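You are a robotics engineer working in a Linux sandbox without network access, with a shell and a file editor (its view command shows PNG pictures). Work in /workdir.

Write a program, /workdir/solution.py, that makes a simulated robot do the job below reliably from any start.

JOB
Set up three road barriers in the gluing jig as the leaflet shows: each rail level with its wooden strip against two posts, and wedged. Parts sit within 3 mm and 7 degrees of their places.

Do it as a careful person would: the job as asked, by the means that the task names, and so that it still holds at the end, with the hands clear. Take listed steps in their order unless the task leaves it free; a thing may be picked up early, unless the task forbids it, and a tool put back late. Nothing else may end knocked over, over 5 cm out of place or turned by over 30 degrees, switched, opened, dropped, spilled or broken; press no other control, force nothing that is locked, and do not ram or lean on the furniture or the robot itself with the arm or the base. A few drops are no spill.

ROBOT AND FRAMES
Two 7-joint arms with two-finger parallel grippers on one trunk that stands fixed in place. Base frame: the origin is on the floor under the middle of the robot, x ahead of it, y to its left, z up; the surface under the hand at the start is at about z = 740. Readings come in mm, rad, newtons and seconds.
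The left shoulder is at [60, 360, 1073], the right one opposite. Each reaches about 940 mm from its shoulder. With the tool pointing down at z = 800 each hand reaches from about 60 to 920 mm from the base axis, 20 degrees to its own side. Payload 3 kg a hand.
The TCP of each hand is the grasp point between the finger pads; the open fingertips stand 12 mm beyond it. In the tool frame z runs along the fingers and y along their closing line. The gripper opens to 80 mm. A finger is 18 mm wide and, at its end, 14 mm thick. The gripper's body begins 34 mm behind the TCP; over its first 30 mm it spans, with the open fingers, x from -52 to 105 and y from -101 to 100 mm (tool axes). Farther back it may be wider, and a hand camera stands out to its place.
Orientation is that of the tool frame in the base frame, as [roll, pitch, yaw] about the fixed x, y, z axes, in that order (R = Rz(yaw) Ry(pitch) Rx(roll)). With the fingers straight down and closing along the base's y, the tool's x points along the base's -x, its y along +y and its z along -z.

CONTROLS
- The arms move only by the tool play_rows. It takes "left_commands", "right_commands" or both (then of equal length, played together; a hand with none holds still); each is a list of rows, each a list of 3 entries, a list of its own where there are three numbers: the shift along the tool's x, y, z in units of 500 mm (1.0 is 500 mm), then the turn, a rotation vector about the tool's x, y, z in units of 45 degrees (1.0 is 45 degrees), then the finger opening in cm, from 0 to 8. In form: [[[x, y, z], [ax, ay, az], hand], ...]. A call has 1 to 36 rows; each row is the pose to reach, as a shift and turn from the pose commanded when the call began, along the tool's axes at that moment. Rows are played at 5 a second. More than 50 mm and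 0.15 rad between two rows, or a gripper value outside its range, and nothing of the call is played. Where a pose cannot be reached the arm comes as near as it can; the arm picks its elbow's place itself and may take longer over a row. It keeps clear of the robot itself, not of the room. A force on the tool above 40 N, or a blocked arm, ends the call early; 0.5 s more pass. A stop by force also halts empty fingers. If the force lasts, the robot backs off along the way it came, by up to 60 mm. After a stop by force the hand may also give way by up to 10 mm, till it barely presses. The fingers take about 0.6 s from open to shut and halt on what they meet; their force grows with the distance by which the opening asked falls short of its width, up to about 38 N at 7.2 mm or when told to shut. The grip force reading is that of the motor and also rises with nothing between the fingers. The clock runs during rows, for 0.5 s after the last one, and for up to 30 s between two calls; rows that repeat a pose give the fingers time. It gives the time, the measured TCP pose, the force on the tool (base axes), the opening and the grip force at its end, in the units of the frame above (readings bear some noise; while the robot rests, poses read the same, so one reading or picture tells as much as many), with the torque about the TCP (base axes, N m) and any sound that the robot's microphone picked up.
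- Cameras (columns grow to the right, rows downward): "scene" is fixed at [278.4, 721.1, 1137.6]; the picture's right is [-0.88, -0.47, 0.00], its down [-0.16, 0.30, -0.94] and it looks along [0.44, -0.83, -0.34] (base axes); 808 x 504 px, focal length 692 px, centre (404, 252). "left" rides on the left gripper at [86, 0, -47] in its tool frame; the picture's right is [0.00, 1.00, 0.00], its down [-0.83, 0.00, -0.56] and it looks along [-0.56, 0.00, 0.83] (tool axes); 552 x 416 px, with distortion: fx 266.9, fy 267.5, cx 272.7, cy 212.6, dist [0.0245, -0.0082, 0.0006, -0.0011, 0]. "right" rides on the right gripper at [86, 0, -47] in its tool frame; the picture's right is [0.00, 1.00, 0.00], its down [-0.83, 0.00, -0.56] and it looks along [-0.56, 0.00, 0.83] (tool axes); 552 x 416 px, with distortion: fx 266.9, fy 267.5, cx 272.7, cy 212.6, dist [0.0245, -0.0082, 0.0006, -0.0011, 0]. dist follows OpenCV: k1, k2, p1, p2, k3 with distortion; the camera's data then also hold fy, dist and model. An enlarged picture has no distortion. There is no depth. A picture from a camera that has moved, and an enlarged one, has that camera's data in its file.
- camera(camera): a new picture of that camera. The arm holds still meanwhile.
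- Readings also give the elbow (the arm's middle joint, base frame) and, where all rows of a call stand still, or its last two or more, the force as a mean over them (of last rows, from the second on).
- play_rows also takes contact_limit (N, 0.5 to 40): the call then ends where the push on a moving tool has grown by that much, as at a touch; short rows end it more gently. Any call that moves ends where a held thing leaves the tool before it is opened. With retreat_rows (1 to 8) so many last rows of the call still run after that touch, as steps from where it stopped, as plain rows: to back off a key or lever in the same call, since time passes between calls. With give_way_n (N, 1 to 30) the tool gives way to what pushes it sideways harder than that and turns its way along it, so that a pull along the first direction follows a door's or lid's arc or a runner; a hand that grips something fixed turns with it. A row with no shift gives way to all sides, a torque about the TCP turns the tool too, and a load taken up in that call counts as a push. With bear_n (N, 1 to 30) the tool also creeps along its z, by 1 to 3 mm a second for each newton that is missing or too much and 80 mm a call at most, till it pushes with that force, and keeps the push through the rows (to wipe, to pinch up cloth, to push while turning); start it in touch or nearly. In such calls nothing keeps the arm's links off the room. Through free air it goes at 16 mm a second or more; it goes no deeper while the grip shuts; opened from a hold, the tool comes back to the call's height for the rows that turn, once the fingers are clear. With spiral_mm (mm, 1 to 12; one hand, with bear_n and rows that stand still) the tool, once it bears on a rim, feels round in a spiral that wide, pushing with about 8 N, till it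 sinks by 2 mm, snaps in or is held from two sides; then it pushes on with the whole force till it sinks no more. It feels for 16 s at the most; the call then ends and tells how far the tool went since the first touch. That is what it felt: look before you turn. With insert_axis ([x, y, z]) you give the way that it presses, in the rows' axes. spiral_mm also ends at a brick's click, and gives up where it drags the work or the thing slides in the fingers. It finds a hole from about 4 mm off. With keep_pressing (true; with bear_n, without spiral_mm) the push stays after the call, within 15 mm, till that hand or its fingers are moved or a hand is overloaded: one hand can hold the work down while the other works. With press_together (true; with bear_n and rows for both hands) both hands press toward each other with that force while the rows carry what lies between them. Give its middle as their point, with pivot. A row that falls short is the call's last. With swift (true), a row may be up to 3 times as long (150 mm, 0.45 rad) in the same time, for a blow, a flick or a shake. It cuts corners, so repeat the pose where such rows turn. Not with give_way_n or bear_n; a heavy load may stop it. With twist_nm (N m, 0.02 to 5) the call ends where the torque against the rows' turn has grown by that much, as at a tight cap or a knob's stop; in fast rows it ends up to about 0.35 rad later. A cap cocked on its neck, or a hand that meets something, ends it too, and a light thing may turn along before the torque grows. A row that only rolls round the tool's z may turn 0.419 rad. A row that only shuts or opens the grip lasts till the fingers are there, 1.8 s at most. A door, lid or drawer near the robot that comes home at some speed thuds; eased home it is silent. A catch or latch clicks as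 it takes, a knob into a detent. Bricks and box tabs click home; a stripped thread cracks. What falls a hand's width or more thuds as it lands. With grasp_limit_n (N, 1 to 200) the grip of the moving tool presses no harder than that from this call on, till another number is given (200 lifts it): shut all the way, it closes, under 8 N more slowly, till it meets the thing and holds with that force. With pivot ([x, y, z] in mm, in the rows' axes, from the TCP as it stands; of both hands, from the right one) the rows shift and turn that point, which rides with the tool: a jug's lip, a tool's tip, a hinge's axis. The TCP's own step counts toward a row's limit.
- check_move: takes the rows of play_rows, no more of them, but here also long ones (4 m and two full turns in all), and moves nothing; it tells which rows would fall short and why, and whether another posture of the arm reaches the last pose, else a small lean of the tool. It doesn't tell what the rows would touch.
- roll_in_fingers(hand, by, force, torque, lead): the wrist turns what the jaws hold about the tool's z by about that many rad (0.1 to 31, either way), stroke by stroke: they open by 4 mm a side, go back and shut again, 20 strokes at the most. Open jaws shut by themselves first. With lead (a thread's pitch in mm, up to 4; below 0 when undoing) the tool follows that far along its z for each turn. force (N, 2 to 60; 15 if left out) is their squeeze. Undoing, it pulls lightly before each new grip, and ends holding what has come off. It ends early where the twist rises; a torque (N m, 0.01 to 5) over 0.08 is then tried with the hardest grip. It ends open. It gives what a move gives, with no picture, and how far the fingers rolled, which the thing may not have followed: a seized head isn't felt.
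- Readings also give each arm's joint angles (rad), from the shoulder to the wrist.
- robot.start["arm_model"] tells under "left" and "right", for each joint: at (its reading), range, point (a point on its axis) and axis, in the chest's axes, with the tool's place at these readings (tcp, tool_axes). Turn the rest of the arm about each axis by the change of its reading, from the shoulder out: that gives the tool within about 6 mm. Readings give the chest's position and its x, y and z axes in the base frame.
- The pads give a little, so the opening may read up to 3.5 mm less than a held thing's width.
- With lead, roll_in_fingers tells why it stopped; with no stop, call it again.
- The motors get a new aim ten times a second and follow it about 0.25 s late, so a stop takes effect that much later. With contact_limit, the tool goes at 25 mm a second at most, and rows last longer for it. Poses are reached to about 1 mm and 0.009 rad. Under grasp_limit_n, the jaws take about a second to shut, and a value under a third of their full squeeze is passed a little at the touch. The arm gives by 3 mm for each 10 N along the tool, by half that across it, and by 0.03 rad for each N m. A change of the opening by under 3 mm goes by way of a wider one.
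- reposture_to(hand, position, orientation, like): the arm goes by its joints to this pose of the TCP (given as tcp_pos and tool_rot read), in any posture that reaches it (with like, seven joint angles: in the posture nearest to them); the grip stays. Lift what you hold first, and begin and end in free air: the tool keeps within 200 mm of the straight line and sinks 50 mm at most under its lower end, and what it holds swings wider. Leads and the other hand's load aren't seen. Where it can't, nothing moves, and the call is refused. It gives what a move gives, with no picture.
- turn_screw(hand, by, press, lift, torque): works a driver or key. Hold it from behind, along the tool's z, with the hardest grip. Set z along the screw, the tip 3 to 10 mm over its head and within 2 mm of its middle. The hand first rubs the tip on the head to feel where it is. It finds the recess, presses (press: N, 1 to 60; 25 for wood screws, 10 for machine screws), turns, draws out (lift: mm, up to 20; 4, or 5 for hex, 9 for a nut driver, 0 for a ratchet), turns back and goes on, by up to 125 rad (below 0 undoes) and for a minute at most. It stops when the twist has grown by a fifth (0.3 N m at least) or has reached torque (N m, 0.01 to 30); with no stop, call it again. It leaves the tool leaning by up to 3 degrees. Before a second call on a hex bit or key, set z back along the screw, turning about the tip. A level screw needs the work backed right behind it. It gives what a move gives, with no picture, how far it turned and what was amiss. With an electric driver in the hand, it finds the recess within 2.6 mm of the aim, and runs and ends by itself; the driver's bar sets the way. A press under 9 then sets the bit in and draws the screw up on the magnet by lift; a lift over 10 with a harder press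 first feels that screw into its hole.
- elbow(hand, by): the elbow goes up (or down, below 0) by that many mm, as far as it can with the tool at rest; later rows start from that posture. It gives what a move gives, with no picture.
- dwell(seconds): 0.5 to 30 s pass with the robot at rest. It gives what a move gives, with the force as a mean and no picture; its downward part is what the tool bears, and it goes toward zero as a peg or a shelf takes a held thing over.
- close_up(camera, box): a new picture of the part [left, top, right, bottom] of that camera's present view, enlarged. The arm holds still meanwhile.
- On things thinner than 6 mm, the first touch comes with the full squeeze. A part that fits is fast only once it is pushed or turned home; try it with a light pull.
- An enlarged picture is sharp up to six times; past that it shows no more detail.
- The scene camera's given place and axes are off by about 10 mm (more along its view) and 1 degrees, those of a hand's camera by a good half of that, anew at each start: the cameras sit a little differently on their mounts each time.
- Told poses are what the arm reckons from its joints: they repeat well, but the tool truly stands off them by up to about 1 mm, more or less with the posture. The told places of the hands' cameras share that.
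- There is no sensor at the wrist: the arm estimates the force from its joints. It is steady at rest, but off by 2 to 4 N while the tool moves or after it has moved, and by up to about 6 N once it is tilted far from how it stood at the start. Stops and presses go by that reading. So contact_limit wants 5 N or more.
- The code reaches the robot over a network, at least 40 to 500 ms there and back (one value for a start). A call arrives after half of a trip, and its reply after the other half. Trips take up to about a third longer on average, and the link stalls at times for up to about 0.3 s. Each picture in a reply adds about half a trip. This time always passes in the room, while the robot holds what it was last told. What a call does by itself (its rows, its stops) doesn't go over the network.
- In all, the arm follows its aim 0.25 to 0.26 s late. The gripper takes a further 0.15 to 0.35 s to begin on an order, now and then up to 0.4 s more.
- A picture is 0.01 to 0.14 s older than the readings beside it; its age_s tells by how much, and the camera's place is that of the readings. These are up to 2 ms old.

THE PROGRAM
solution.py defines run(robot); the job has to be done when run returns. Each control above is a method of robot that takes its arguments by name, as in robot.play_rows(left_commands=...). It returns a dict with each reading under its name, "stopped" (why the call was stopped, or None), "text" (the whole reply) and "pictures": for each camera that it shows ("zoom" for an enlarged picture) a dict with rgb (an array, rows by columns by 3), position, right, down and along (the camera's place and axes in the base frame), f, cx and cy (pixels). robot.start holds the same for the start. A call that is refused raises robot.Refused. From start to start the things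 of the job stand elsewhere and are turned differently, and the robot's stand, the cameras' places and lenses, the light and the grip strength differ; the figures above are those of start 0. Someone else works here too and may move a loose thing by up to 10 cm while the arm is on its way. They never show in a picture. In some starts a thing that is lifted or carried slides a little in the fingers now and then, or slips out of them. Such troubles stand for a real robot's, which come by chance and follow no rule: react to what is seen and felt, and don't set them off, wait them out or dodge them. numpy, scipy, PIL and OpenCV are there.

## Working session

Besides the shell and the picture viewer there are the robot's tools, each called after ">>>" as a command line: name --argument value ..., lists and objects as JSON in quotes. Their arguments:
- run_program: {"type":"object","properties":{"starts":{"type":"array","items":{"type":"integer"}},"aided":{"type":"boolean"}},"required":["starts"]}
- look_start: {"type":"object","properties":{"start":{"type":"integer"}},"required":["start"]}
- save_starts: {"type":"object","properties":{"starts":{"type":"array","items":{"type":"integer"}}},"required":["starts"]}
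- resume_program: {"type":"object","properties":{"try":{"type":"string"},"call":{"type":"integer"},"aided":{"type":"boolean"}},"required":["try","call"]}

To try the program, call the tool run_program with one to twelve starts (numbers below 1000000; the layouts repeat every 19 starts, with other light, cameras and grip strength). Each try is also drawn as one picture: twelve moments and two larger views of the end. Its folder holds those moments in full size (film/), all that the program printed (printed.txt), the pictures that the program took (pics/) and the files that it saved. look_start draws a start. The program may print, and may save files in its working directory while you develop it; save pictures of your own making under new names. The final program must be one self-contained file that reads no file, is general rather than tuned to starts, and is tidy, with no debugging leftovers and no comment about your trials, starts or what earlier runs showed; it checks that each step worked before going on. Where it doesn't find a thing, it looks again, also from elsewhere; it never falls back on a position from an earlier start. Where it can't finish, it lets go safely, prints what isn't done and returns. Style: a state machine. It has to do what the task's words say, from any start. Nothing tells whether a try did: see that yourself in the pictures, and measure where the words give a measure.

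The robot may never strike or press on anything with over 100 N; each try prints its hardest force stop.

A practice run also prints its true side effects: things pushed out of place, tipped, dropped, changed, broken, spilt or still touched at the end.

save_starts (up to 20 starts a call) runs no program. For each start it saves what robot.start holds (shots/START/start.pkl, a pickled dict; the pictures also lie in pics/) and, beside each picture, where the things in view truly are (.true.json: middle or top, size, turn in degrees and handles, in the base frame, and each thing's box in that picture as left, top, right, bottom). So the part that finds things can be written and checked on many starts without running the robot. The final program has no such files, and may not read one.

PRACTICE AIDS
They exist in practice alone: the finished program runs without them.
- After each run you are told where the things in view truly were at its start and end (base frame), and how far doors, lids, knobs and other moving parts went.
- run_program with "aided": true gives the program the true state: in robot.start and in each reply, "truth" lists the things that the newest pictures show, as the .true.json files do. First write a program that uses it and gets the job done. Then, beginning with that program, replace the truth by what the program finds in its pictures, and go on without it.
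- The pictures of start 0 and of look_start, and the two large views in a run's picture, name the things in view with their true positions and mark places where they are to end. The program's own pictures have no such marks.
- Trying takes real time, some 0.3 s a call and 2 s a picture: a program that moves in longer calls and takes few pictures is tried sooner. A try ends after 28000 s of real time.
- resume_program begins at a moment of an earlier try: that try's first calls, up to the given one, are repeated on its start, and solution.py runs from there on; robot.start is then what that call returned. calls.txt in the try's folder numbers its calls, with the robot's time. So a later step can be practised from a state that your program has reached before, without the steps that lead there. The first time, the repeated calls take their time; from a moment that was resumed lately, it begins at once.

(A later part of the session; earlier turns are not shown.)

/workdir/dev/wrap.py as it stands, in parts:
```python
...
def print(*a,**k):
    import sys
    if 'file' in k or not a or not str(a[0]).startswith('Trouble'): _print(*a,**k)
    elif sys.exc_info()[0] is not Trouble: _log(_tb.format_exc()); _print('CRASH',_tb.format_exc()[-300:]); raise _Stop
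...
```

```bash
cd /workdir && cat src/d_arms.py src/g_plan.py
```

```text
# ---------------------------------------------------------------- arms

HANDS = ("left", "right")
OTHER = {"left": "right", "right": "left"}
SIDE = {"left": 1, "right": -1}
DOWN = np.diag([-1.0, 1.0, -1.0])
OPEN, ELBOW_RADIUS = 80.0, 130.0


class Trouble(Exception):
    """A step did not work out; the state machine looks again and goes on from what it sees."""


def tool_pose(at, yaw=0.0, lean=(0, 0, 0)):
    """Fingers down, turned by yaw, then leant by a level rotation vector (degrees)."""
    return pose(spin(np.radians(lean)) @ about(EZ, yaw) @ DOWN, at)


def lean_and_yaw(tools):
    """The inverse of tool_pose for a stack of poses."""
    x, z = tools[:, :3, 0], tools[:, :3, 2]
    lean = unit(cross(-EZ, z)) * np.arccos(np.clip(-z[:, 2:], -1, 1))
    level = Rotation.from_rotvec(-lean).apply(np.array(x))
    return np.degrees(lean), np.degrees(np.arctan2(-level[:, 1], -level[:, 0]))


class Chain:
    """The kinematics of one arm with its elbow up."""

    RESERVE = np.array([0.15, 0.15, 0.0, 0.2, 0.2, 0.2, 0.3])
    LEAST_ELBOW_BEND, LEAST_WRIST_BEND = 0.72, -0.4

    def __init__(self, model, chest, side):
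        self.side = side
        self.rest = np.array(model["at"])
        self.points = np.array(model["point"]) + chest
        self.axes = unit(np.array(model["axis"]))
        self.tool = pose(np.array(model["tool_axes"]).T, np.array(model["tcp"]) + chest)
        self.low, self.high = np.array(model["range"]).T + [self.RESERVE, -self.RESERVE]
        self.low[3], self.low[5] = self.LEAST_ELBOW_BEND, self.LEAST_WRIST_BEND

    def bearing(self, tools):
        return heading((tools[:, :3, 3] - self.points[0]).T)

    def unwound(self, tools):
        """Lean and yaw, with the yaw taken on the turn that the last joint can make."""
        lean, yaw = lean_and_yaw(tools)
        middle = self.bearing(tools) + self.side * np.degrees(self.low[6] + self.high[6]) / 2
        return lean, middle + (yaw - middle + 180) % 360 - 180

    def forward(self, joints):
        count = len(joints)
        rot, at = np.tile(np.eye(3), (count, 1, 1)), np.zeros((count, 3))
        points, axes = np.zeros((2, count, 7, 3))
        for k, (point, axis) in enumerate(zip(self.points, self.axes)):
            points[:, k], axes[:, k] = rot @ point + at, rot @ axis
            angle = (joints[:, k] - self.rest[k])[:, None, None]
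            skew = cross(np.eye(3), axis)
            rot = rot @ (np.eye(3) + np.sin(angle) * skew + (1 - np.cos(angle)) * (skew @ skew))
            at = points[:, k] - rot @ point
        return rot @ self.tool[:3, :3], rot @ self.tool[:3, 3] + at, points, axes

    def solve(self, tools):
        """For a stack of tool poses: the joint angles, and which poses are well in reach."""
        tools = np.asarray(tools).reshape(-1, 4, 4)
        bearing = self.bearing(tools)
        joints = np.tile([0.0, 0.6, 0.0, 1.8, 0.0, 1.0, 0.0], (len(tools), 1))
        joints[:, 0] = -self.side * np.radians(bearing)
        joints[:, 6] = self.side * np.radians(self.unwound(tools)[1] - bearing)
        for _ in range(22):
            rot, at, points, axes = self.forward(joints)
            error = np.hstack([(tools[:, :3, 3] - at) / 400,
                               cross(rot.transpose(0, 2, 1), tools[:, :3, :3].transpose(0, 2, 1)).sum(1) / 2])
            jacobian = np.concatenate([cross(axes, at[:, None] - points) / 400, axes], axis=2)
            jacobian[:, 2] = 0
            normal = jacobian @ jacobian.transpose(0, 2, 1) + 1e-3 * np.eye(7)
            step = np.linalg.solve(normal, jacobian @ error[..., None])[..., 0]
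            step /= np.maximum(1, np.abs(step).max(1, keepdims=True) / 0.4)
            joints = np.clip(joints + step, self.low, self.high)
        return joints, np.linalg.norm(error, axis=1) < 2e-3

    def forearm(self, joints):
        """Points along the wrist and forearm, for a stack of postures."""
        points = self.forward(np.atleast_2d(joints))[2]
        shares = np.linspace(0, 1, 7)[None, :, None]
        return np.concatenate([points[:, [4]] * (1 - shares) + points[:, [3]] * shares,
                               points[:, [6]]], axis=1)

    def between(self, start, end, step=40.0, turn=7.0):
        """Evenly spaced poses after start, up to end."""
        lean, yaw = self.unwound(np.array([start, end]))
        swing = np.hypot(yaw[1] - yaw[0], np.linalg.norm(lean[1] - lean[0]))
        count = int(max(apart(start, end)[0] / step, swing / turn)) + 1
        return [tool_pose(*(a + (b - a) * k / count for a, b in ((start[:3, 3], end[:3, 3]), yaw, lean)))
                for k in range(1, count + 1)]


# ---------------------------------------------------------------- grips and plans

PAD_MIDDLE, FINGERTIP = 3.5, 12.2
HOVER = 65.0
# Nothing is slid nearer to the robot than this.
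NEAR_EDGE = 340.0
# High enough to clear the bench even when the part has sagged in the fingers.
CARRY_HEIGHTS = {"post": 92.0, "rail": 150.0, "wedge": 98.0, "jig": 0.0}
# Out of the other hand's way, with the camera toward the jig.
PARKS = {"left": camera_station((310, 590, 1090), -55, 44), "right": camera_station((345, -460, 1070), 50, 44)}
BERTHS = {hand: Thing("berth", PARKS[hand], BERTH) for hand in HANDS}
# Here the upper arm stands upright, so that it can turn back without the elbow swinging out.
UNTWIST_AT = {hand: tool_pose((590, 300 * SIDE[hand], 1060), -30 * SIDE[hand]) for hand in HANDS}

# A leaning post rights itself; a wedge stands surest when let go toward its slanted face.
WAYS_TO_REST = {"post": [[UPRIGHT], leaning([15], range(0, 360, 90)), leaning([30], range(0, 360, 90)), LYING["post"]],
                "rail": [LYING["rail"], [UPRIGHT]],
                "wedge": [[about(EY, -0.7)], LYING["wedge"]]}

# frame: the tool in the part's frame; take: the same before the pads have squared the part up;
# firm: good enough to set the part into the jig.
Grip = namedtuple("Grip", "frame take width cost firm")
# goal: the part's next pose; place: its place in the jig, or None on the table; taker: the other hand's grip;
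# sliding: the part is not lifted but slid under the fingertips.
Plan = namedtuple("Plan", "cost part hand grip opening goal place taker sliding", defaults=(None, False))


def grips(closing, approach, pad, tilts, width, cost, firm):
    """Grips with the pads' middle at a point of the part, tilted about the closing line."""
    found = []
    for angle, y in itertools.product(tilts, (closing, -closing)):
        z = about(closing, angle) @ approach
        frame = pose(np.array([cross(y, z), y, z]).T, np.array(pad) - PAD_MIDDLE * z)
        found.append(Grip(frame, frame, width, cost, firm))
    return found


def post_grips():
    tilts = [0] + [side * angle for angle in (10, 20, 30, 38, 47, 60, 75, 90, 105) for side in (-1, 1)]
    found = [grips(EX, -EZ, (0, 0, z), tilts, 22.5, cost, True) for z, cost in ((26, 1), (30, 0), (35, 4), (39, 12))]
    found += [grips(EY, -EZ, (x, 0, z), tilts, 11.3, 15, False) for x in (-10, 10) for z in (24, 32)]
    found += [grips(axis, -EZ, side * 6 * cross(axis, EZ) + 3 * EZ, range(-180, 180, 15), 39.0, 20, False)
              for axis in (EX, EY) for side in (-1, 1)]
    found += [grips(EZ, approach, 18.6 * EZ - 4 * approach, (-20, 0, 20), 37.2, 25, False)
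              for approach in (EX, EY, -EX, -EY)]
    return sum(found, [])


def wedge_grips():
    across = about(EY, -3) @ EX
    found = [grips(EY, -EZ, (-7, 0, z), range(-30, 31, 10), 24.0, cost, True)
             for z, cost in ((45, 0), (49, 1), (53, 8))]
    for z, cost in ((46, 2), (36, 2), (24, 6), (10, 10)):
        middle = np.array([-4.2 - z / 19, 0, z])
        found += [grips(EY, -EZ, middle + x * EX, range(-180, 180, 10), 24.0, cost + 0.7 * abs(x), False)
                  for x in (0, -5.5, 5.5)]
        found += [grips(across, cross(EY, across), middle + y * EY, range(-180, 180, 15), 9.0 + z / 9.5,
                        cost + 12 + abs(y) / 2, False) for y in (0, -11, 11)]
    for side in (-1, 1):
        found.append(grips(EY, -side * across, (10.8 * side - 6.5, 0, 44), (-10, 0, 10), 24.0, 25, False))
        found += [grips(EZ, -side * axis, side * off * axis + (-4.5, 0, 26), (-15, 0, 15), 52.0, 25, False)
                  for axis, off in ((EX, 6), (EX, 9), (EY, 8))]
    return sum(found, [])


def rail_grips():
    """Across the thickness to set it in; by the fingertips across the width to lift it where it lies flat."""
    found = [grips(EX, -up * EZ, (0, side * y, up * z), range(-30, 31, 10), 6.6, cost, True)
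             for y in (0, 22, 34, 45) for side in {y > 0 and -1 or 1, 1} for up in (-1, 1)
             for z, cost in ((1.5, 0), (6.5, 8))]
    for y, side, roll, (depth, cost) in itertools.product((-98, -75, -55, -38, -20, 20, 38, 55, 75, 98), (-1, 1),
                                                          range(-12, 13, 6), ((1.5, 10), (4.0, 4), (7.0, 0))):
        closing, approach = about(EY, roll) @ EZ, side * about(EY, roll) @ EX
        pad = (-1.3, y, 0) + (depth + PAD_MIDDLE - FINGERTIP) * approach
        found.append(grips(closing, approach, pad, [0], 21.0, cost + abs(roll) + abs(y) / 8, False))
    # The camera should see the rail's nearer end.
    return [grip._replace(cost=grip.cost + 12 * (grip.frame[1, 3] * grip.frame[1, 0] < 25)) for grip in sum(found, [])]


def jig_grips():
    """Across the sides of a wedge's socket."""
    return sum((grips(EY, -EZ, (x + WEDGE_X - 7.4, 0, JIG_TOP + 13), range(-20, 21, 10), 33.8, abs(x - 25) / 5, True)
                for x in ROWS), [])


GRIPS = {"post": post_grips(), "rail": rail_grips(), "wedge": wedge_grips(), "jig": jig_grips()}


def backed(tool, distance=HOVER):
    return tool @ shift(z=-distance)


def meeting_pose(hand, lean, height):
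    """Where a hand holds a rail out for the other one."""
    return tool_pose((470, 35 * SIDE[hand], height), -90 * SIDE[hand], (0, lean, 0))


class Space:
    """Everything that one hand must keep clear of, as points."""

    def __init__(self, bench, chain, extra, without=()):
        points = np.vstack([thing.skin for thing in bench.things(*without) + extra])
        slack = np.r_[np.zeros(len(points)), np.full(len(bench.cloth), bench.cloth_give)]
        points = np.vstack([points, bench.cloth])
        order = np.argsort(points[:, 2])
        self.points, self.slack = points[order], slack[order]
        self.heights, self.table, self.wall, self.chain = self.points[:, 2].copy(), bench.table, bench.wall, chain
        self.tree = cKDTree(np.vstack([self.points[::7], [(0, 0, 0)]]))

    def gap(self, thing):
        """The room around a thing, up to 20 mm."""
        corners = carry(thing.frame, thing.shape.corners)
        low, high = corners.min(0) - 20, corners.max(0) + 20
        first = np.searchsorted(self.heights, low[2])
        x, y = self.points[first:, :2].T
        near = first + np.flatnonzero((x > low[0]) & (x < high[0]) & (y > low[1]) & (y < high[1]))
        gap = min(20.0, corners[:, 2].min() - self.table, low[1] - self.wall)
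        return min(gap, (thing.gaps(self.points[near]) + self.slack[near]).min()) if len(near) else gap

    def finger_gap(self, tool, opening):
        return min(self.gap(Thing("finger", tool @ pose(about(EZ, turn)) @ shift(y=opening / 2), FINGER))
                   for turn in (0, 180))

    def body_gap(self, tool):
        return self.gap(Thing("gripper", tool, GRIPPER))

    def strain(self, tools):
        """For each tool pose, how awkward it is for the arm; infinite where it is out of reach."""
        tools = np.asarray(tools).reshape(-1, 4, 4)
        strain, down = np.full(len(tools), np.inf), tools[:, 2, 2] < -0.35
        if down.any():
            joints, reached = self.chain.solve(tools[down])
            forearm = self.chain.forearm(joints)
            reached &= forearm[..., 1].min(1) > self.wall + ELBOW_RADIUS + 10
            reached &= np.minimum(self.tree.query(forearm, distance_upper_bound=80)[0],
                                  forearm[..., 2] - self.table).min(1) > 70
            strain[down] = np.where(reached, 30 * np.maximum(0.95 - joints[:, 3], 0) + 0.6 * joints[:, 6] ** 2
                                    + 6 * np.arccos(np.clip(-tools[down, 2, 2], -1, 1)), np.inf)
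        return strain

    def crowding(self, tool, width, spares):
        """How tight it is around the gripper at a pose (infinite if it won't go), and the best opening."""
        body = self.body_gap(tool)
        options = [(np.inf, width)]
        for spare in spares if body > 1.5 else ():
            gap = self.finger_gap(tool, width + 2 * spare)
            if gap > 0.25:
                options.append((1.5 * max(10 - body, 0) + 4 * max(3 - gap, 0) + max(5 - spare, 0), width + 2 * spare))
                if gap > 3:
                    break
        return min(options)

    def open_above(self, tool, lift):
        """Whether the open gripper can come to a pose along its fingers, and rise from it."""
        for way, length in ((-tool[:3, 2], HOVER), (EZ, lift)):
            gone, spare = 0.0, 0.0
            while gone < length:
                gone = min(gone + spare + 3, length)
                spare = self.body_gap(shift(*gone * way) @ tool) - min(1.5 + gone / 8, 5)
                if spare < 0:
                    return False
        return self.finger_gap(backed(tool), OPEN) > 3

    def route(self, start, goal, opening, load=None):
        """A list of poses from start to goal that is in reach and clear; load is a thing in the tool's frame."""
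        def room(tool):
            gap = min(self.body_gap(tool), self.finger_gap(tool, opening))
            return min(gap, self.gap(load.at(tool @ load.frame))) if load else gap

        wanted, best = min(11.0, room(start) - 1, max(room(goal) - 1, 1.0)), (min(1.0, room(start) - 1), None)
        for rise, inward in ((None, 0), (0, 0), (60, 0), (60, 1), (150, 0), (150, 1), (-100, 1)):
            stops = [start, goal]
            if rise is not None:
                height = np.clip(max(start[2, 3], goal[2, 3]) + rise, self.table + 100, self.table + 340)
                stops[1:1] = [shift(inward * (520 - end[0, 3]), 0, height - end[2, 3]) @ end for end in stops]
            path = [tool for leg in zip(stops, stops[1:]) for tool in self.chain.between(*leg, 28.0)]
            if np.isfinite(self.strain(path[min(2, len(path) - 1):])).all():
                gap = min(map(room, path))
                if gap >= wanted:
                    return path
                best = max(best, (gap, path), key=lambda pair: pair[0])
        if best[1] is None:
            raise Trouble("no clear way for the arm")
        return best[1]


class Planner:
    """Finds the ways in which one part can be taken and brought nearer to a place in the jig."""

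    def __init__(self, rig, bench, part, without=(), extra=()):
        self.bench, self.part, self.grips = bench, part, GRIPS[part.kind]
        self.firm = [grip for grip in self.grips if grip.firm]
        self.spaces = {hand: Space(bench, rig.chains[hand], [BERTHS[OTHER[hand]], *extra], [part, *without])
                       for hand in HANDS}
        self.known = {}

    def holds(self, hand, frame, choices, taking):
        """The grips with which a hand can take (or leave) the part at a pose: (cost, grip, opening), best first."""
        if not choices:
            return []
        space, tools = self.spaces[hand], frame @ np.array([grip.take if taking else grip.frame for grip in choices])
        lift = CARRY_HEIGHTS[self.part.kind]
        strains = space.strain(np.concatenate([tools, backed(tools), shift(z=lift) @ tools]))
        found = []
        for grip, tool, strain in zip(choices, tools, strains.reshape(3, -1).max(0)):
            if np.isfinite(strain):
                key = hand, taking, tool.tobytes()
                    self.known[key] = space.crowding(tool, grip.width, (7, 4, 2.2) if taking else (3.2, 1.8))
                    if np.isfinite(self.known[key][0]) and not space.open_above(tool, lift):
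                        self.known[key] = np.inf, None
                crowding, opening = self.known[key]
                failed = sum(max(1 - sum(apart(tool, tried)) / 40, 0) for tried in self.bench.failures)
                if np.isfinite(crowding) and failed < 1.7:
                    found.append((grip.cost / 2 + strain + crowding + 25 * failed, grip, opening))
        return sorted(found, key=lambda option: option[0])

    def transfers(self, hand, takes, goal, place, extra):
        """A plan for each way of taking the part with which the hand can also leave it at a goal."""
        leaves = {id(grip): cost for cost, grip, _ in self.holds(hand, goal, [take[1] for take in takes], False)}
        return [Plan(extra + cost + leaves[id(grip)], self.part, hand, grip, opening, goal, place)
                for cost, grip, opening in takes if id(grip) in leaves]

    def seatings(self, place, lean=0):
        """The poses in which the part fills a place, leaning so many degrees over its near edge."""
        seat = max(alike(self.part.kind, self.bench.goal(place)), key=lambda twin: twin[0, 0])
        return alike(self.part.kind, turned(seat, about(seat[:3, 1], -lean), carry(seat, self.part.shape.low * EX)))

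    def reaches(self, place):
        """Whether the arms have a fair choice of ways to hold the part in a place."""
        counts = (len(self.holds(hand, goal, self.firm, False)) for goal in self.seatings(place) for hand in HANDS)
        return any(total > len(self.firm) / 6 for total in itertools.accumulate(counts))

    def direct(self, place, frame=None):
        """One hand takes the part and sets it in; at the end of the arm's reach a post goes in near edge first."""
        frame, plans = self.part.frame if frame is None else frame, []
        for hand in HANDS:
            takes = self.holds(hand, frame, self.firm, True)
            for lean in (0, 4, 7, 10) if self.part.kind == "post" else (0,):
                found = [plan for goal in self.seatings(place, lean)
                         for plan in self.transfers(hand, takes, goal, place, 3 * lean)]
                if found:
                    plans += found
                    break
        return cheapest(plans)

    def moved_to(self, goal, takes):
        """The best way to bring the part to a pose on the table with one of these grips; takes are by hand."""
        return cheapest(plan for hand in takes for plan in self.transfers(hand, takes[hand], goal, None, 35))

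    def handed_over(self, place, frame=None):
        """One hand lifts a flat rail by its edges; the other takes it by its faces and sets it in."""
        if self.part.kind != "rail":
            return None
        frame, plans = self.part.frame if frame is None else frame, []
        for hand in HANDS:
            takes = self.holds(hand, frame, [grip for grip in self.grips if not grip.firm], True)
            for goal in self.seatings(place) if takes else ():
                for more, taker, _ in self.holds(OTHER[hand], goal, self.firm, False)[:12]:
                    plans += itertools.islice(
                        (Plan(30 + cost + more, self.part, hand, grip, opening, goal, place, taker)
                         for cost, grip, opening in takes if self.meeting(hand, grip.frame, taker) is not None), 1)
        return cheapest(plans)

    def meeting(self, hand, hold, taker):
        """The pose in which a hand can offer the rail for the other hand's grip, or None."""
        between = inverse(hold) @ taker.frame
        if between[0, 3] > -68 or between[0, 0] > 0 or GRIPPER.gaps(carry(between, GRIPPER.skin)).min(1).min() < 4:
            return None
        for height, lean in itertools.product((160, 115), (45, -45)):
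            tool = meeting_pose(hand, lean, self.bench.table + height)
            needs = ((hand, tool), (OTHER[hand], tool @ between), (OTHER[hand], tool @ between @ shift(60, 0, -45)))
            if all(np.isfinite(self.spaces[who].strain(frame)[0]) and self.spaces[who].body_gap(frame) > 12
                   for who, frame in needs):
                return tool
        return None

    def table_spots(self):
        """Bare spots of the table that both hands reach, the handiest first."""
        spots = self.bench.floor(grid(np.array([500.0, 20, 0]), (120, 240, 0), 30.0))
        room = self.spaces["left"].tree.query(spots)[0]
        order = np.argsort(np.linalg.norm(spots[:, :2] - (520, 20), axis=1) + 4 * np.maximum(85 - room, 0))
        return [spots[k] for k in order if spots[k, 2] == self.bench.table and room[k] > 40]

    def table_poses(self, turns, spot):
        poses = []
        for turn in turns:
            thing = self.part.at(pose(turn, spot - turn @ self.part.shape.middle))
            thing = thing.at(shift(z=self.bench.table - thing.bottom) @ thing.frame)
            if self.spaces["left"].tree.query(thing.skin[::5])[0].min() > 22:
                poses.append(thing.frame)
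        return poses

    def resting_turns(self):
        """Ways to leave the part on the table, the most useful first."""
        angles = (0, 180, 30, -30, 150, -150, 60, -60, 120, -120, 90, -90)
        return [yaws(turns, angles) for turns in WAYS_TO_REST[self.part.kind]]

    def onto_table(self, takes, rounds, useful=lambda frame: True):
        """The best way to put the part on a bare spot of the table with one of these grips."""
        for turns, spot in itertools.product(rounds, self.table_spots()[:22:7]):
            plans = [self.moved_to(goal, takes) for goal in self.table_poses(turns, spot)]
            for plan in sorted(filter(None, plans), key=lambda plan: plan.cost)[:12]:
                if useful(plan.goal):
                    return plan
        return None

    def all_takes(self, frame, cants=(0,)):
        """For each hand, the ways to take the part at a pose with the closing line so many degrees askew."""
        choices = [grip._replace(take=grip.frame @ pose(about(EX, angle)))
                   for grip in self.grips for cant in cants for angle in {-cant, cant}]
        most = 10 if tilt(frame) < 25 else 200
        return {hand: self.holds(hand, frame, choices, True)[:most] for hand in HANDS}

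    def relayed(self, place):
        """The part goes onto the table first, to be turned, stood up or taken again by the other hand."""
        def useful(frame):
            if self.part.kind == "rail" or tilt(frame) < 5:
                return self.direct(place, frame) or self.handed_over(place, frame)
            if tilt(frame) < 45:
                return tilt(frame) < tilt(self.part.frame) - 25
            return self.onto_table(self.all_takes(frame), self.resting_turns()[:-1])

        return self.onto_table(self.all_takes(self.part.frame), self.resting_turns(), useful)

    def slides(self):
        """The poses to which the part can slide without meeting anything, the roomiest and nearest first."""
        part, points = self.part, self.spaces["left"].points
        points, found = points[part.gaps(points) < 170], []
        least = min(part.gaps(points).min(initial=2), 2) - 1
        for angle in heading(part.frame[:, 1]) + np.arange(0, 360, 45):
            for distance in range(5, 145, 5):
                slid = part.at(shift(*distance * about(EZ, angle) @ EX) @ part.frame)
                room = slid.gaps(points).min(initial=28)
                if room < least or slid.box[:, 0].min() < NEAR_EDGE:
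                    break
                if distance in (15, 35, 70, 105, 140):
                    found.append((distance / 20 - room, slid.frame))
        return [frame for _, frame in sorted(found, key=lambda pair: pair[0])]

    def slid_clear(self, place):
        """A rail that lies too close to something for the fingers is first slid into the open."""
        rail = self.part
        if rail.kind != "rail" or abs(rail.frame[2, 0]) < 0.7:
            return None
        presses = []
        for turn, aside in itertools.product((-90, 90), (0, -3, 3)):
            tool = tool_pose(rail.middle + (rail.shape.high[0] + FINGERTIP) * EZ, heading(rail.frame[:, 1]) + turn)
            frame = inverse(rail.frame) @ tool @ shift(x=aside)
            presses.append(Grip(frame, frame, 36.0, abs(aside), False))
        takes = {hand: self.holds(hand, rail.frame, presses, True) for hand in HANDS}
        roll = np.degrees(np.arctan(rail.frame[2, 2] / rail.frame[2, 0]))
        for goal in self.slides():
            plan = self.moved_to(goal, takes)
            then = plan and self.handed_over(place, goal @ pose(about(EY, -roll)))
            if then:
                return plan._replace(cost=then.cost + 12, sliding=True)
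        return None

    def set_aside(self):
        """The part goes to a bare spot of the table, in whatever way it can."""
        rounds = self.resting_turns() + [yaws([self.part.frame[:3, :3]], range(0, 360, 30))]
        plans = (self.onto_table(self.all_takes(self.part.frame, [cant]), rounds) for cant in (0, 7, 14))
        return next(filter(None, plans), None)


def cheapest(plans):
    return min((plan for plan in plans if plan), key=lambda plan: plan.cost, default=None)
```

```bash
cd /workdir && cat dev/brief.sh; sed -n '568,592p' runs/029_start215/calls.txt | cut -c1-260; dev/brief.sh runs/029_start215 560 590 | cut -c1-260
```

```text
#!/bin/bash
# brief.sh runs/xxx [from] [to] : log without the chatter
awk -v a=${2:-0} -v b=${3:-99999} '$1+0>=a && $1+0<=b || $1!~/^[0-9]+$/' $1/log.txt | grep -v -E 'match_jig 0\.[6-9]|sight_j|END|mount|CHOOSE|VERIFY|SET_IN' | sed -E 's/stopped in row ([0-9]+) \([a-z ]+\): the force on the tool changed */TOUCH\1 /; s/ +/ /g; s/\[ /[/g; s/ \]/]/g' | cut -c1-200
568 1001.9 s close_up
569 1004.6 s play_rows
570 1006.4 s play_rows
571 1008.2 s play_rows
572 1009.4 s play_rows
573 1011.3 s play_rows
574 1011.4 s close_up
575 1015.3 s play_rows
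576 1016.5 s play_rows
577 1017.4 s play_rows
578 1018.6 s play_rows
579 1019.5 s play_rows
580 1020.6 s play_rows
581 1021.5 s play_rows
582 1022.7 s play_rows
583 1023.6 s play_rows
584 1025.0 s play_rows
585 1025.9 s play_rows
586 1027.0 s play_rows
587 1027.9 s play_rows
588 1029.0 s play_rows
589 1029.9 s play_rows
560 1301 shut left -> 38.8 F [-0.7 0.1 6.6] grip 36.3
561 1304 feel left False short [-0.1 0.4 -0.3] F [0. 1.2 5.2] w 38.8
562 1306 SET_DOWN
565 1318 load 2 0.73 post [380.6 -39.2 858.5] tilt 30.1 yaw 0.0 | true d 1.1 tilt 30 yaw 180.0
566 1328 feel left False short [0.2 0. 0.5] F [-1. 1.4 0.1] w 38.8
568 1332 load 2 0.78 post [379.8 -40.3 778.1] tilt 30.2 yaw 0.3 | true d 0.8 tilt 30 yaw 180.0
569 1336 feel left TOUCH3 short [0.1 0.2 5.] F [0.2 2.2 2.2] w 38.8
571 1340 feel left False short [-0.1 -0. -0.1] F [-0.7 1. 0.5] w 46.7
574 1344 update 0.25 post [379.7 -40.8 766.1] tilt 30.0 yaw -0.0 | true d 7.6 tilt 0 yaw 180.0 moved 0.8 0.0
574 1345 recognise post at [380. -36. 760.]: 0.90 post [379.8 -38.2 758.8] tilt 0.0 yaw -180.3 | true d 0.4 tilt 0 yaw 180.0
574 1345 recheck True 0.86 post [379.8 -38.2 758.8] tilt 0.0 yaw -180.3 | true d 0.4 tilt 0 yaw 180.0
574 1347 FETCH left post [379.8 -38.2 758.8] tilt 0.0 yaw -180.3 | true d 0.4 tilt 0 yaw 180.0 cost 3 grip [0. 0. 34.] w22 open 36 lean 0 place 4 goal [638. -140. 758.]
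575 1350 SAID left hand out of reach, approached as far as the arm can: row 4 (row 4: joint 6, 7 at its end (1 is at the shoulder); short by 7.0 mm and 0.087 rad)
575 1350 TROUBLE the left arm fell short of its aim
575 1350 RECOVER
576 1352 SAID left hand out of reach, approached as far as the arm can: row 2 (row 2: joint 6, 7 at its end (1 is at the shoulder); short by 11.0 mm and 0.017 rad)
576 1352 TROUBLE the left arm fell short of its aim
576 1352 TAKE_STOCK
577 1353 SAID left hand out of reach, approached as far as the arm can: row 1 (row 1: joint 6, 7 at its end (1 is at the shoulder); short by 19.0 mm and 0.07 rad)
577 1353 TROUBLE the left arm fell short of its aim
577 1353 RECOVER
578 1354 SAID left hand out of reach, approached as far as the arm can: row 2 (row 2: joint 6, 7 at its end (1 is at the shoulder); short by 11.0 mm and 0.017 rad)
578 1354 TROUBLE the left arm fell short of its aim
578 1354 TAKE_STOCK
579 1355 SAID left hand out of reach, approached as far as the arm can: row 1 (row 1: joint 6, 7 at its end (1 is at the shoulder); short by 14.0 mm and 0.052 rad)
579 1355 TROUBLE the left arm fell short of its aim
579 1355 RECOVER
580 1356 SAID left hand out of reach, approached as far as the arm can: row 2 (row 2: joint 6, 7 at its end (1 is at the shoulder); short by 10.0 mm and 0.017 rad)
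580 1356 TROUBLE the left arm fell short of its aim
580 1356 TAKE_STOCK
581 1357 SAID left hand out of reach, approached as far as the arm can: row 1 (row 1: joint 6, 7 at its end (1 is at the shoulder); short by 19.0 mm and 0.07 rad)
581 1357 TROUBLE the left arm fell short of its aim
581 1357 RECOVER
582 1358 SAID left hand out of reach, approached as far as the arm can: row 2 (row 2: joint 6, 7 at its end (1 is at the shoulder); short by 10.0 mm and 0.017 rad)
582 1358 TROUBLE the left arm fell short of its aim
582 1358 TAKE_STOCK
583 1359 SAID left hand out of reach, approached as far as the arm can: row 1 (row 1: joint 6, 7 at its end (1 is at the shoulder); short by 18.0 mm and 0.07 rad)
583 1359 TROUBLE the left arm fell short of its aim
583 1359 RECOVER
584 1360 SAID left hand out of reach, approached as far as the arm can: row 2 (row 2: joint 6, 7 at its end (1 is at the shoulder); short by 10.0 mm and 0.017 rad)
584 1360 TROUBLE the left arm fell short of its aim
584 1360 TAKE_STOCK
585 1362 SAID left hand out of reach, approached as far as the arm can: row 1 (row 1: joint 6, 7 at its end (1 is at the shoulder); short by 20.0 mm and 0.087 rad)
585 1362 TROUBLE the left arm fell short of its aim
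585 1362 RECOVER
586 1363 SAID left hand out of reach, approached as far as the arm can: row 2 (row 2: joint 6, 7 at its end (1 is at the shoulder); short by 10.0 mm and 0.017 rad)
586 1363 feel left False short [-1. 0.6 -9.6] F [1. 1. 2.3] w 79.8
586 1363 TAKE_STOCK
587 1364 SAID left hand out of reach, approached as far as the arm can: row 1 (row 1: joint 6, 7 at its end (1 is at the shoulder); short by 19.0 mm and 0.07 rad)
587 1364 TROUBLE the left arm fell short of its aim
587 1364 RECOVER
588 1365 feel left False short [-0.4 1.1 -1.4] F [0.1 1.1 4.3] w 79.8
588 1365 TAKE_STOCK
589 1366 SAID left hand out of reach, approached as far as the arm can: row 1 (row 1: joint 6, 7 at its end (1 is at the shoulder); short by 26.0 mm and 0.105 rad)
589 1366 TROUBLE the left arm fell short of its aim
```

```bash
cd /workdir && cat dev/replay.py | head -80; dev/brief.sh runs/029_start215 589 640 | cut -c1-220 | head -60; dev/brief.sh runs/029_start215 495 512 | cut -c1-260
```

```text
"""replay a recorded run: exec this, then job=replay('runs/xxx', upto=N); hooks log to /tmp/replay.txt"""
exec(open('/workdir/dev/lib.py').read())
STOP_AT=''
exec(compile(open('/workdir/dev/wrap.py').read(),'/workdir/dev/wrap.py','exec'))
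def load(d):
    f=open(d+'/rec.pkl','rb'); start=pickle.load(f); calls=[]
    try:
        while 1: calls.append(pickle.load(f))
    except Exception: pass
    return start,calls
def decode(o): return dict(o,pictures={c:dict(p,rgb=cv2.imdecode(p['rgb'],-1)) for c,p in o['pictures'].items()})
class Replay:
    class Refused(Exception): pass
    def __init__(s,d,upto): s.start,s.calls=load(d); s.upto=min(upto,len(s.calls)); _G.n=0; _G.truth=s.start.get('truth',[])
    def __getattr__(s,name):
        def call(**k):
            if _G.n>=s.upto: raise _Stop
            n,k0,o=s.calls[_G.n]
            if n!=name: print('diverged at',_G.n,n,name); raise _Stop
            _G.n+=1; _G.truth=o.get('truth',_G.truth)
            return decode(o)
        return call
def replay(d,upto=99999,out='/tmp/replay.txt'):
    _G.f=open(out,'w'); _G.t0=time.time(); job=_G.job=Job(Replay(d,upto))
    try: job.run()
    except _Stop: pass
    return job
import copy
def save(job,name):
    r=job.rig.robot; job.rig.robot=None; pickle.dump(job,open(f'/tmp/{name}.job','wb')); job.rig.robot=r
def restore(name): return pickle.load(open(f'/tmp/{name}.job','rb'))
def crop(v,im,P,half=70):
    c=v.project(np.array(P,float)).round().astype(int); h2=half*3//4
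    c=np.clip(c,(half,h2),v.size-(half,h2)); return cv2.resize(im[c[1]-h2:c[1]+h2,c[0]-half:c[0]+half],(552,416),interpolation=cv2.INTER_CUBIC)
def plan_map(job,things=(),size=1.0):
    """top view: cloth heights and things"""
    b=job.bench; W,H=1400,900; im=np.full((H,W,3),255,np.uint8)
    def uv(p): return np.stack([700-p[...,1],1150-p[...,0]],-1).round().astype(int)
    c=b.cloth[np.argsort(b.cloth[:,2])]
    for p in c:
        col=cv2.applyColorMap(np.uint8([[(p[2]-b.table)/170*255]]),cv2.COLORMAP_JET)[0,0][::-1].tolist(); u=uv(p)
        cv2.rectangle(im,tuple(u-4),tuple(u+3),col,-1)
    for t in b.things()+list(things):
        u=uv(carry(t.frame,t.shape.points if len(t.shape.points)>150 else t.shape.skin)); u=u[(u>=0).all(1)&(u<(W,H)).all(1)]; im[u[:,1],u[:,0]]=0
    return im
FITS=[]
_bf2=best_fit
def best_fit(guesses,views,reaches,hold=FREE,others=()):
    r=_bf(guesses,views,reaches,hold,others); who=sys._getframe(1).f_code.co_name
    if who!='refit':
        FITS.append((_G.n,who,guesses[0].at(guesses[0].frame),list(views),[o.at(o.frame) for o in others],r[0].at(r[0].frame),r[1])); _log('    ',who,'%.2f'%r[1],_desc(r[0]))
    return r
def keep_fits(name,ns):
    F=[f for f in FITS if f[0] in ns]
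    for f in F:
        for v in f[3]: v._layers={}
    pickle.dump(F,open(f'/tmp/{name}.fits','wb'))
def get_fits(name):
    F=pickle.load(open(f'/tmp/{name}.fits','rb'))
    for f in F:
        for t in [f[2],f[5]]+f[4]: t.shape=SHAPES[t.kind]
        for v in f[3]: v._colours=None
    return F
def quiet():
    global best_fit
    best_fit=_bf; _G.f=open('/tmp/quiet.txt','w')
_CASES[0]=False
_SH=dict(SHAPES,finger=FINGER,gripper=GRIPPER)
def ut(p): return Thing(p[0],p[1].copy(),_SH[p[0]])
def uv(d):
    v=View.__new__(View); v.__dict__.update(d); v.rgb=cv2.imdecode(d['rgb'],-1); v.blockers=[ut(p) for p in d['blockers']]; v.frame=v.frame.copy()
    v.tone=cv2.GaussianBlur(16*np.sqrt(v.rgb+np.float32(8)),(0,0),0.8); v._colours,v._layers=None,{}
    return v
def cases(what,pat='*'):
    for p in sorted(glob.glob(f'/workdir/runs/{pat}/cases.pkl')):
        f=open(p,'rb')
        while 1:
            try: c=pickle.load(f)
            except Exception: break
            if c['what']==what: c['run']=p.split('/')[-2].replace('start',''); yield c
589 1366 SAID left hand out of reach, approached as far as the arm can: row 1 (row 1: joint 6, 7 at its end (1 is at the shoulder); short by 26.0 mm and 0.105 rad)
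589 1366 TROUBLE the left arm fell short of its aim
495 1080 load 2 0.67 post [412.1 49.9 845.2] tilt 110.1 yaw -24.4 | true d 2.3 tilt 112 yaw 159.0
496 1086 feel right False short [0.2 -0.3 0.2] F [0.1 -0.4 -0.1] w 39.1
498 1088 load 2 0.72 post [410.6 49.7 764.6] tilt 111.1 yaw -27.8 | true d 2.4 tilt 115 yaw 153.0
499 1090 feel right TOUCH3 short [0. 0.2 6.9] F [0.5 -1.4 0.3] w 39.1
501 1094 feel right False short [0. -0.2 0.1] F [-1.4 -0.4 -1.9] w 47.1
504 1097 update 0.57 post [409.1 48.2 754.4] tilt 112.0 yaw -30.1 | true d 2.7 tilt 112 yaw 145.0 moved 2.0 0.0
504 1097 recheck True 0.91 post [410.8 48.7 752.5] tilt 112.0 yaw -34.7 | true d 1.0 tilt 112 yaw 145.0
504 1106 FETCH left post [410.8 48.7 752.5] tilt 112.0 yaw -34.7 | true d 1.0 tilt 112 yaw 145.0 cost 59 grip [0. 9. 1.] w39 open 53 lean 8 place None goal [427. 50. 759.]
505 1116 STOP stopped in row 19 (right hand): the arm was blocked; the commanded pose is now the measured one
505 1116 TROUBLE the right arm was stopped: stopped in row 19 (right hand): the arm was blocked; the commanded pose is now the measured one
505 1116 RECOVER
505 1116 TAKE_STOCK
506 1118 ELBOW right [-26.1, -479.9, 1365.1] [-2.4 0.7 2.7 2.8 -0.2 0.8 -0.5] [403. -236. 1036.]
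510 1124 untwist right q [-0.1 -0. 0.2 2.1 0. 1. -0.4] off 1.3 0.2
```

```bash
cd /workdir && export OMP_NUM_THREADS=1 && cat > /tmp/j.py <<'E'
import pickle,sys,numpy as np
np.set_printoptions(precision=2,suppress=True,linewidth=220)
from scipy.spatial.transform import Rotation as R
def load(d):
    f=open(d+'/rec.pkl','rb'); start=pickle.load(f); calls=[]
    try:
        while 1:
            n,k,o=pickle.load(f); o.pop('pictures',None); calls.append((n,k,o))
    except Exception: pass
    return start,calls
s,c=load(sys.argv[1]); hand=sys.argv[2]
print(np.array(s['arm_model'][hand]['range']).T)
for i in range(int(sys.argv[3]),min(int(sys.argv[4]),len(c))+1):
    n,k,o=c[i-1]
    if hand+'_joint angles' in o and (hand+'_commands' in k or k.get('hand')==hand):
        M=R.from_euler('xyz',o[hand+'_tool_rot']).as_matrix()
        print(i,n,len(k.get(hand+'_commands',[])),np.array(o[hand+'_joint angles']),np.array(o[hand+'_tcp_pos']).round(),'z',M[:,2],'yaw %.0f'%np.degrees(np.arctan2(-M[1,0],-M[0,0])),np.array(o[hand+'_elbow']).round(),(o['stopped'] or '')[:40])
E
python3 /tmp/j.py runs/029_start215 left 520 580; python3 /tmp/j.py runs/029_start215 right 470 512
```

```text
[[-2.86 -1.73 -2.86  0.1  -2.86 -0.58 -3.65]
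 [ 2.86  1.73  2.86  3.04  2.86  3.12  2.08]]
526 play_rows 13 [ 0.41 -0.02 -0.29  2.13 -0.01  1.04 -0.41] [ 591.  300. 1059.] z [-0.01 -0.   -1.  ] yaw -30 [ 135.  354. 1391.] 
527 reposture_to 0 [ 0.41 -0.03 -0.29  2.13 -0.01  1.04 -0.41] [ 590.  300. 1060.] z [-0.  0. -1.] yaw -30 [ 133.  354. 1391.] 
528 play_rows 14 [ 0.66 -0.08  0.08  2.45  0.18  0.94  0.63] [369.  48. 962.] z [-0.2  -0.   -0.98] yaw 0 [  99.  321. 1395.] 
534 play_rows 20 [ 0.68  0.26  0.1   2.46 -0.35  0.47 -1.09] [399.  31. 832.] z [ 0.08  0.11 -0.99] yaw -125 [ 179.  254. 1358.] 
536 play_rows 4 [ 0.68  0.26  0.1   2.46 -0.35  0.47 -1.09] [399.  31. 832.] z [ 0.08  0.11 -0.99] yaw -125 [ 179.  254. 1358.] 
537 play_rows 10 [ 0.71  0.44  0.03  2.42 -0.46  0.34 -1.  ] [403.  38. 767.] z [ 0.08  0.11 -0.99] yaw -124 [ 217.  223. 1324.] 
538 play_rows 4 [ 0.71  0.44  0.03  2.42 -0.46  0.34 -1.  ] [403.  38. 767.] z [ 0.08  0.11 -0.99] yaw -124 [ 217.  223. 1325.] 
539 play_rows 4 [ 0.71  0.44  0.03  2.42 -0.46  0.34 -1.  ] [403.  38. 767.] z [ 0.08  0.11 -0.99] yaw -124 [ 217.  223. 1325.] 
540 play_rows 3 [ 0.68  0.36  0.06  2.44 -0.42  0.39 -1.03] [403.  38. 794.] z [ 0.08  0.11 -0.99] yaw -124 [ 203.  238. 1340.] 
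541 play_rows 4 [ 0.63  0.18  0.13  2.48 -0.31  0.53 -1.13] [403.  38. 859.] z [ 0.08  0.11 -0.99] yaw -124 [ 164.  270. 1369.] 
542 play_rows 19 [ 0.69  0.21 -0.01  2.4   0.15  0.65  0.56] [423.  50. 859.] z [-0.14 -0.   -0.99] yaw -0 [ 174.  266. 1364.] 
545 play_rows 9 [ 0.73  0.42 -0.03  2.37  0.23  0.47  0.5 ] [424.  50. 779.] z [-0.14 -0.   -0.99] yaw 0 [ 214.  225. 1327.] 
548 play_rows 3 [ 0.72  0.45 -0.01  2.37  0.24  0.43  0.49] [424.  50. 767.] z [-0.13 -0.01 -0.99] yaw 0 [ 221.  221. 1321.] stopped in row 3 (left hand): the force 
549 play_rows 4 [ 0.72  0.45 -0.01  2.37  0.24  0.43  0.49] [424.  50. 767.] z [-0.13 -0.01 -0.99] yaw 0 [ 221.  221. 1321.] 
550 play_rows 3 [ 0.73  0.38 -0.03  2.37  0.22  0.5   0.5 ] [428.  50. 797.] z [-0.13 -0.01 -0.99] yaw 0 [ 207.  233. 1336.] 
551 play_rows 3 [ 0.73  0.29 -0.04  2.39  0.19  0.57  0.53] [427.  50. 832.] z [-0.13 -0.01 -0.99] yaw 0 [ 188.  250. 1353.] 
552 play_rows 4 [ 0.73  0.29 -0.04  2.39  0.19  0.57  0.53] [427.  50. 832.] z [-0.13 -0.01 -0.99] yaw 0 [ 188.  250. 1353.] 
554 play_rows 20 [ 1.42  0.34 -0.64  2.51 -1.8   0.25  0.36] [386.  50. 814.] z [ 0.57  0.   -0.82] yaw -123 [ 134.  203. 1350.] 
555 play_rows 9 [ 1.65  0.38 -0.66  2.57 -1.93  0.58 -0.2 ] [369.  50. 806.] z [ 0.79  0.   -0.62] yaw -180 [  97.  178. 1342.] 
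557 play_rows 4 [ 1.64  0.38 -0.66  2.57 -1.93  0.58 -0.2 ] [369.  50. 806.] z [ 0.79  0.01 -0.62] yaw -180 [  97.  178. 1342.] 
558 play_rows 10 [ 1.52  0.59 -0.62  2.4  -2.08  0.5  -0.05] [419.  50. 766.] z [ 0.79  0.01 -0.62] yaw -180 [ 120.  131. 1297.] 
559 play_rows 4 [ 1.52  0.59 -0.62  2.4  -2.08  0.5  -0.05] [419.  50. 766.] z [ 0.79  0.01 -0.62] yaw -180 [ 120.  131. 1298.] 
560 play_rows 4 [ 1.52  0.59 -0.62  2.4  -2.08  0.5  -0.05] [419.  50. 766.] z [ 0.79  0.01 -0.62] yaw -180 [ 120.  131. 1298.] 
561 play_rows 3 [ 1.54  0.5  -0.66  2.44 -2.05  0.5  -0.13] [419.  50. 792.] z [ 0.79  0.01 -0.62] yaw -180 [ 117.  152. 1318.] 
562 play_rows 4 [ 1.62  0.26 -0.78  2.54 -1.94  0.53 -0.4 ] [420.  50. 858.] z [ 0.79  0.   -0.62] yaw 180 [ 111.  219. 1363.] 
563 play_rows 17 [ 0.36  0.5   0.21  2.17 -2.09 -0.4   1.13] [381. -25. 851.] z [-0.   -0.5  -0.87] yaw -90 [ 262.  266. 1312.] 
566 play_rows 9 [ 0.03  0.78  0.52  2.17 -2.02 -0.14  0.85] [380. -26. 770.] z [-0.   -0.5  -0.87] yaw -90 [ 331.  311. 1248.] 
569 play_rows 3 [-0.01  0.83  0.55  2.16 -2.05 -0.1   0.84] [380. -26. 758.] z [-0.   -0.5  -0.87] yaw -90 [ 341.  319. 1235.] stopped in row 3 (left hand): the force 
570 play_rows 4 [-0.01  0.83  0.55  2.16 -2.05 -0.1   0.84] [380. -26. 758.] z [-0.   -0.5  -0.87] yaw -90 [ 341.  319. 1235.] 
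571 play_rows 4 [ 0.01  0.72  0.51  2.22 -2.01 -0.17  0.83] [380. -11. 784.] z [-0.   -0.5  -0.87] yaw -90 [ 322.  318. 1263.] 
572 play_rows 3 [ 0.18  0.58  0.34  2.23 -1.98 -0.31  0.91] [380. -11. 819.] z [-0.   -0.5  -0.87] yaw -90 [ 288.  290. 1296.] 
573 play_rows 4 [ 0.18  0.58  0.34  2.23 -1.98 -0.31  0.91] [380. -11. 819.] z [-0.   -0.5  -0.87] yaw -90 [ 288.  290. 1296.] 
575 play_rows 6 [ 0.84  0.6  -0.09  1.85 -2.78 -0.58  2.04] [380. -27. 832.] z [-0.   -0.2  -0.98] yaw -90 [ 230.  180. 1286.] 
576 play_rows 7 [ 0.84  0.58 -0.09  1.87 -2.78 -0.58  2.04] [379. -27. 840.] z [-0.   -0.21 -0.98] yaw -91 [ 226.  184. 1292.] 
577 play_rows 10 [ 0.85  0.57 -0.11  1.87 -2.77 -0.57  2.06] [386. -24. 843.] z [ 0.02 -0.21 -0.98] yaw -89 [ 225.  185. 1294.] 
578 play_rows 6 [ 0.85  0.55 -0.11  1.88 -2.77 -0.57  2.07] [385. -24. 851.] z [ 0.03 -0.22 -0.98] yaw -88 [ 221.  189. 1300.] 
579 play_rows 10 [ 0.85  0.55 -0.13  1.88 -2.76 -0.57  2.08] [394. -21. 854.] z [ 0.04 -0.22 -0.97] yaw -86 [ 222.  191. 1300.] 
580 play_rows 5 [ 0.85  0.52 -0.14  1.89 -2.75 -0.57  2.09] [394. -20. 862.] z [ 0.04 -0.23 -0.97] yaw -85 [ 218.  195. 1306.] 
[[-2.86 -1.73 -2.86  0.1  -2.86 -0.58 -3.65]
 [ 2.86  1.73  2.86  3.04  2.86  3.12  2.08]]
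483 play_rows 6 [ 0.18 -0.24  0.04  2.64  0.12  0.59 -0.33] [ 492. -259.  982.] z [ 0.14  0.09 -0.99] yaw 26 [  63. -356. 1400.] 
484 play_rows 7 [ 0.31  0.27  0.13  2.2  -0.13  0.5   0.57] [ 595. -108.  919.] z [ 0.17  0.05 -0.98] yaw -2 [ 213. -300. 1355.] 
485 play_rows 10 [ 0.64  1.03 -0.04  1.12 -0.13  0.83  1.35] [726.  87. 837.] z [ 0.21 -0.01 -0.98] yaw -38 [ 314. -176. 1166.] 
487 play_rows 4 [ 0.64  1.03 -0.04  1.12 -0.13  0.83  1.35] [726.  87. 837.] z [ 0.21 -0.01 -0.98] yaw -38 [ 313. -176. 1165.] 
488 play_rows 11 [ 0.64  1.21 -0.06  0.96 -0.13  0.79  1.36] [739.  87. 773.] z [ 0.24 -0.02 -0.97] yaw -38 [ 323. -170. 1108.] 
489 play_rows 4 [ 0.64  1.21 -0.06  0.96 -0.13  0.79  1.36] [740.  86. 774.] z [ 0.24 -0.02 -0.97] yaw -38 [ 324. -170. 1108.] 
490 play_rows 4 [ 0.64  1.21 -0.06  0.96 -0.13  0.79  1.36] [740.  86. 774.] z [ 0.24 -0.02 -0.97] yaw -38 [ 324. -170. 1109.] 
491 play_rows 3 [ 0.64  1.15 -0.06  1.01 -0.13  0.8   1.36] [740.  86. 799.] z [ 0.24 -0.02 -0.97] yaw -38 [ 321. -172. 1128.] 
492 play_rows 4 [ 0.64  1.02 -0.06  1.06 -0.13  0.87  1.35] [739.  87. 865.] z [ 0.24 -0.02 -0.97] yaw -38 [ 313. -176. 1167.] 
493 play_rows 16 [ 0.39  0.31  0.35  2.52 -0.5  -0.06  0.16] [403.  38. 860.] z [ 0.2   0.34 -0.92] yaw 60 [ 206. -269. 1351.] 
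496 play_rows 9 [ 0.58  0.53  0.14  2.44 -0.5  -0.19  0.16] [402.  38. 780.] z [ 0.15  0.33 -0.93] yaw 59 [ 247. -224. 1304.] 
499 play_rows 3 [ 0.53  0.57  0.19  2.42 -0.52 -0.17  0.15] [403.  38. 770.] z [ 0.12  0.33 -0.94] yaw 59 [ 258. -227. 1296.] stopped in row 3 (right hand): the force
500 play_rows 4 [ 0.53  0.57  0.19  2.42 -0.52 -0.17  0.15] [403.  38. 770.] z [ 0.12  0.33 -0.94] yaw 59 [ 258. -227. 1296.] 
501 play_rows 4 [ 0.42  0.48  0.28  2.48 -0.54 -0.12  0.15] [399.  28. 798.] z [ 0.12  0.33 -0.94] yaw 59 [ 247. -251. 1317.] 
502 play_rows 3 [ 0.24  0.39  0.46  2.51 -0.52 -0.03  0.13] [398.  28. 833.] z [ 0.12  0.33 -0.94] yaw 59 [ 234. -278. 1337.] 
503 play_rows 4 [ 0.24  0.39  0.46  2.51 -0.52 -0.03  0.13] [398.  28. 833.] z [ 0.12  0.33 -0.94] yaw 59 [ 234. -278. 1337.] 
505 play_rows 19 [-2.01  0.91  2.28  2.78 -0.64  0.94 -0.15] [ 403. -236. 1036.] z [ 0.11  0.21 -0.97] yaw 54 [  24. -583. 1309.] stopped in row 19 (right hand): the arm 
506 elbow 0 [-2.44  0.69  2.7   2.81 -0.16  0.79 -0.52] [ 403. -236. 1036.] z [ 0.11  0.21 -0.97] yaw 54 [ -26. -480. 1365.] 
507 play_rows 2 [-2.32  0.56  2.55  2.65 -0.23  0.84 -0.42] [ 450. -252. 1042.] z [ 0.08  0.16 -0.98] yaw 48 [  20. -471. 1378.] 
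508 play_rows 3 [-2.2   0.33  2.4   2.41 -0.19  0.93 -0.36] [ 520. -276. 1050.] z [ 0.04  0.08 -1.  ] yaw 39 [  78. -430. 1391.] 
509 play_rows 4 [-2.14  0.05  2.26  2.14 -0.04  1.03 -0.39] [ 590. -299. 1060.] z [ 0.    0.01 -1.  ] yaw 30 [ 134. -363. 1391.] 
510 reposture_to 0 [-0.09 -0.03  0.2   2.14  0.01  1.03 -0.41] [ 590. -299. 1059.] z [ 0. -0. -1.] yaw 30 [ 132. -350. 1391.] 
511 play_rows 6 [-0.08 -0.5   0.03  2.67  0.15  0.9  -0.93] [ 451. -366. 1043.] z [ 0.09  0.1  -0.99] yaw 45 [ -18. -351. 1390.] 
512 play_rows 3 [-0.09 -0.66 -0.06  2.8   0.14  0.92 -1.09] [ 404. -389. 1038.] z [ 0.11  0.13 -0.99] yaw 50 [ -69. -354. 1373.] 
```

```bash
cd /workdir && grep -i -m5 wall runs/029_start215/log.txt; ls runs/029_start215; tail -5 runs/029_start215/printed.txt | cut -c1-300; grep -n "wall" src/f_bench.py | head; ls runs | awk -F_ '{print $1}' | sort | uniq -c | tail -14; ls runs/*/rec.pkl | wc -l
```

```text
calls.txt
cases.pkl
film
film.png
log.txt
pics
printed.txt
rec.pkl
solution.py
DEV TIME LIMIT
real s 1366 troubles 19 wall -698
63:        self.table, self.wall = 740.0, -560.0
188:    def find_wall(self, views):
189:        """Finds the foot of the wall at the bench's right end; till then it is taken to stand by the shoulder."""
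198:            self.wall = ys[shares.argmax()]
      4 015
      4 016
      4 017
      4 018
      4 019
      4 021
      6 022
      1 023
      8 024
     12 025
     12 026
      6 027
      7 028
      8 029
64
```

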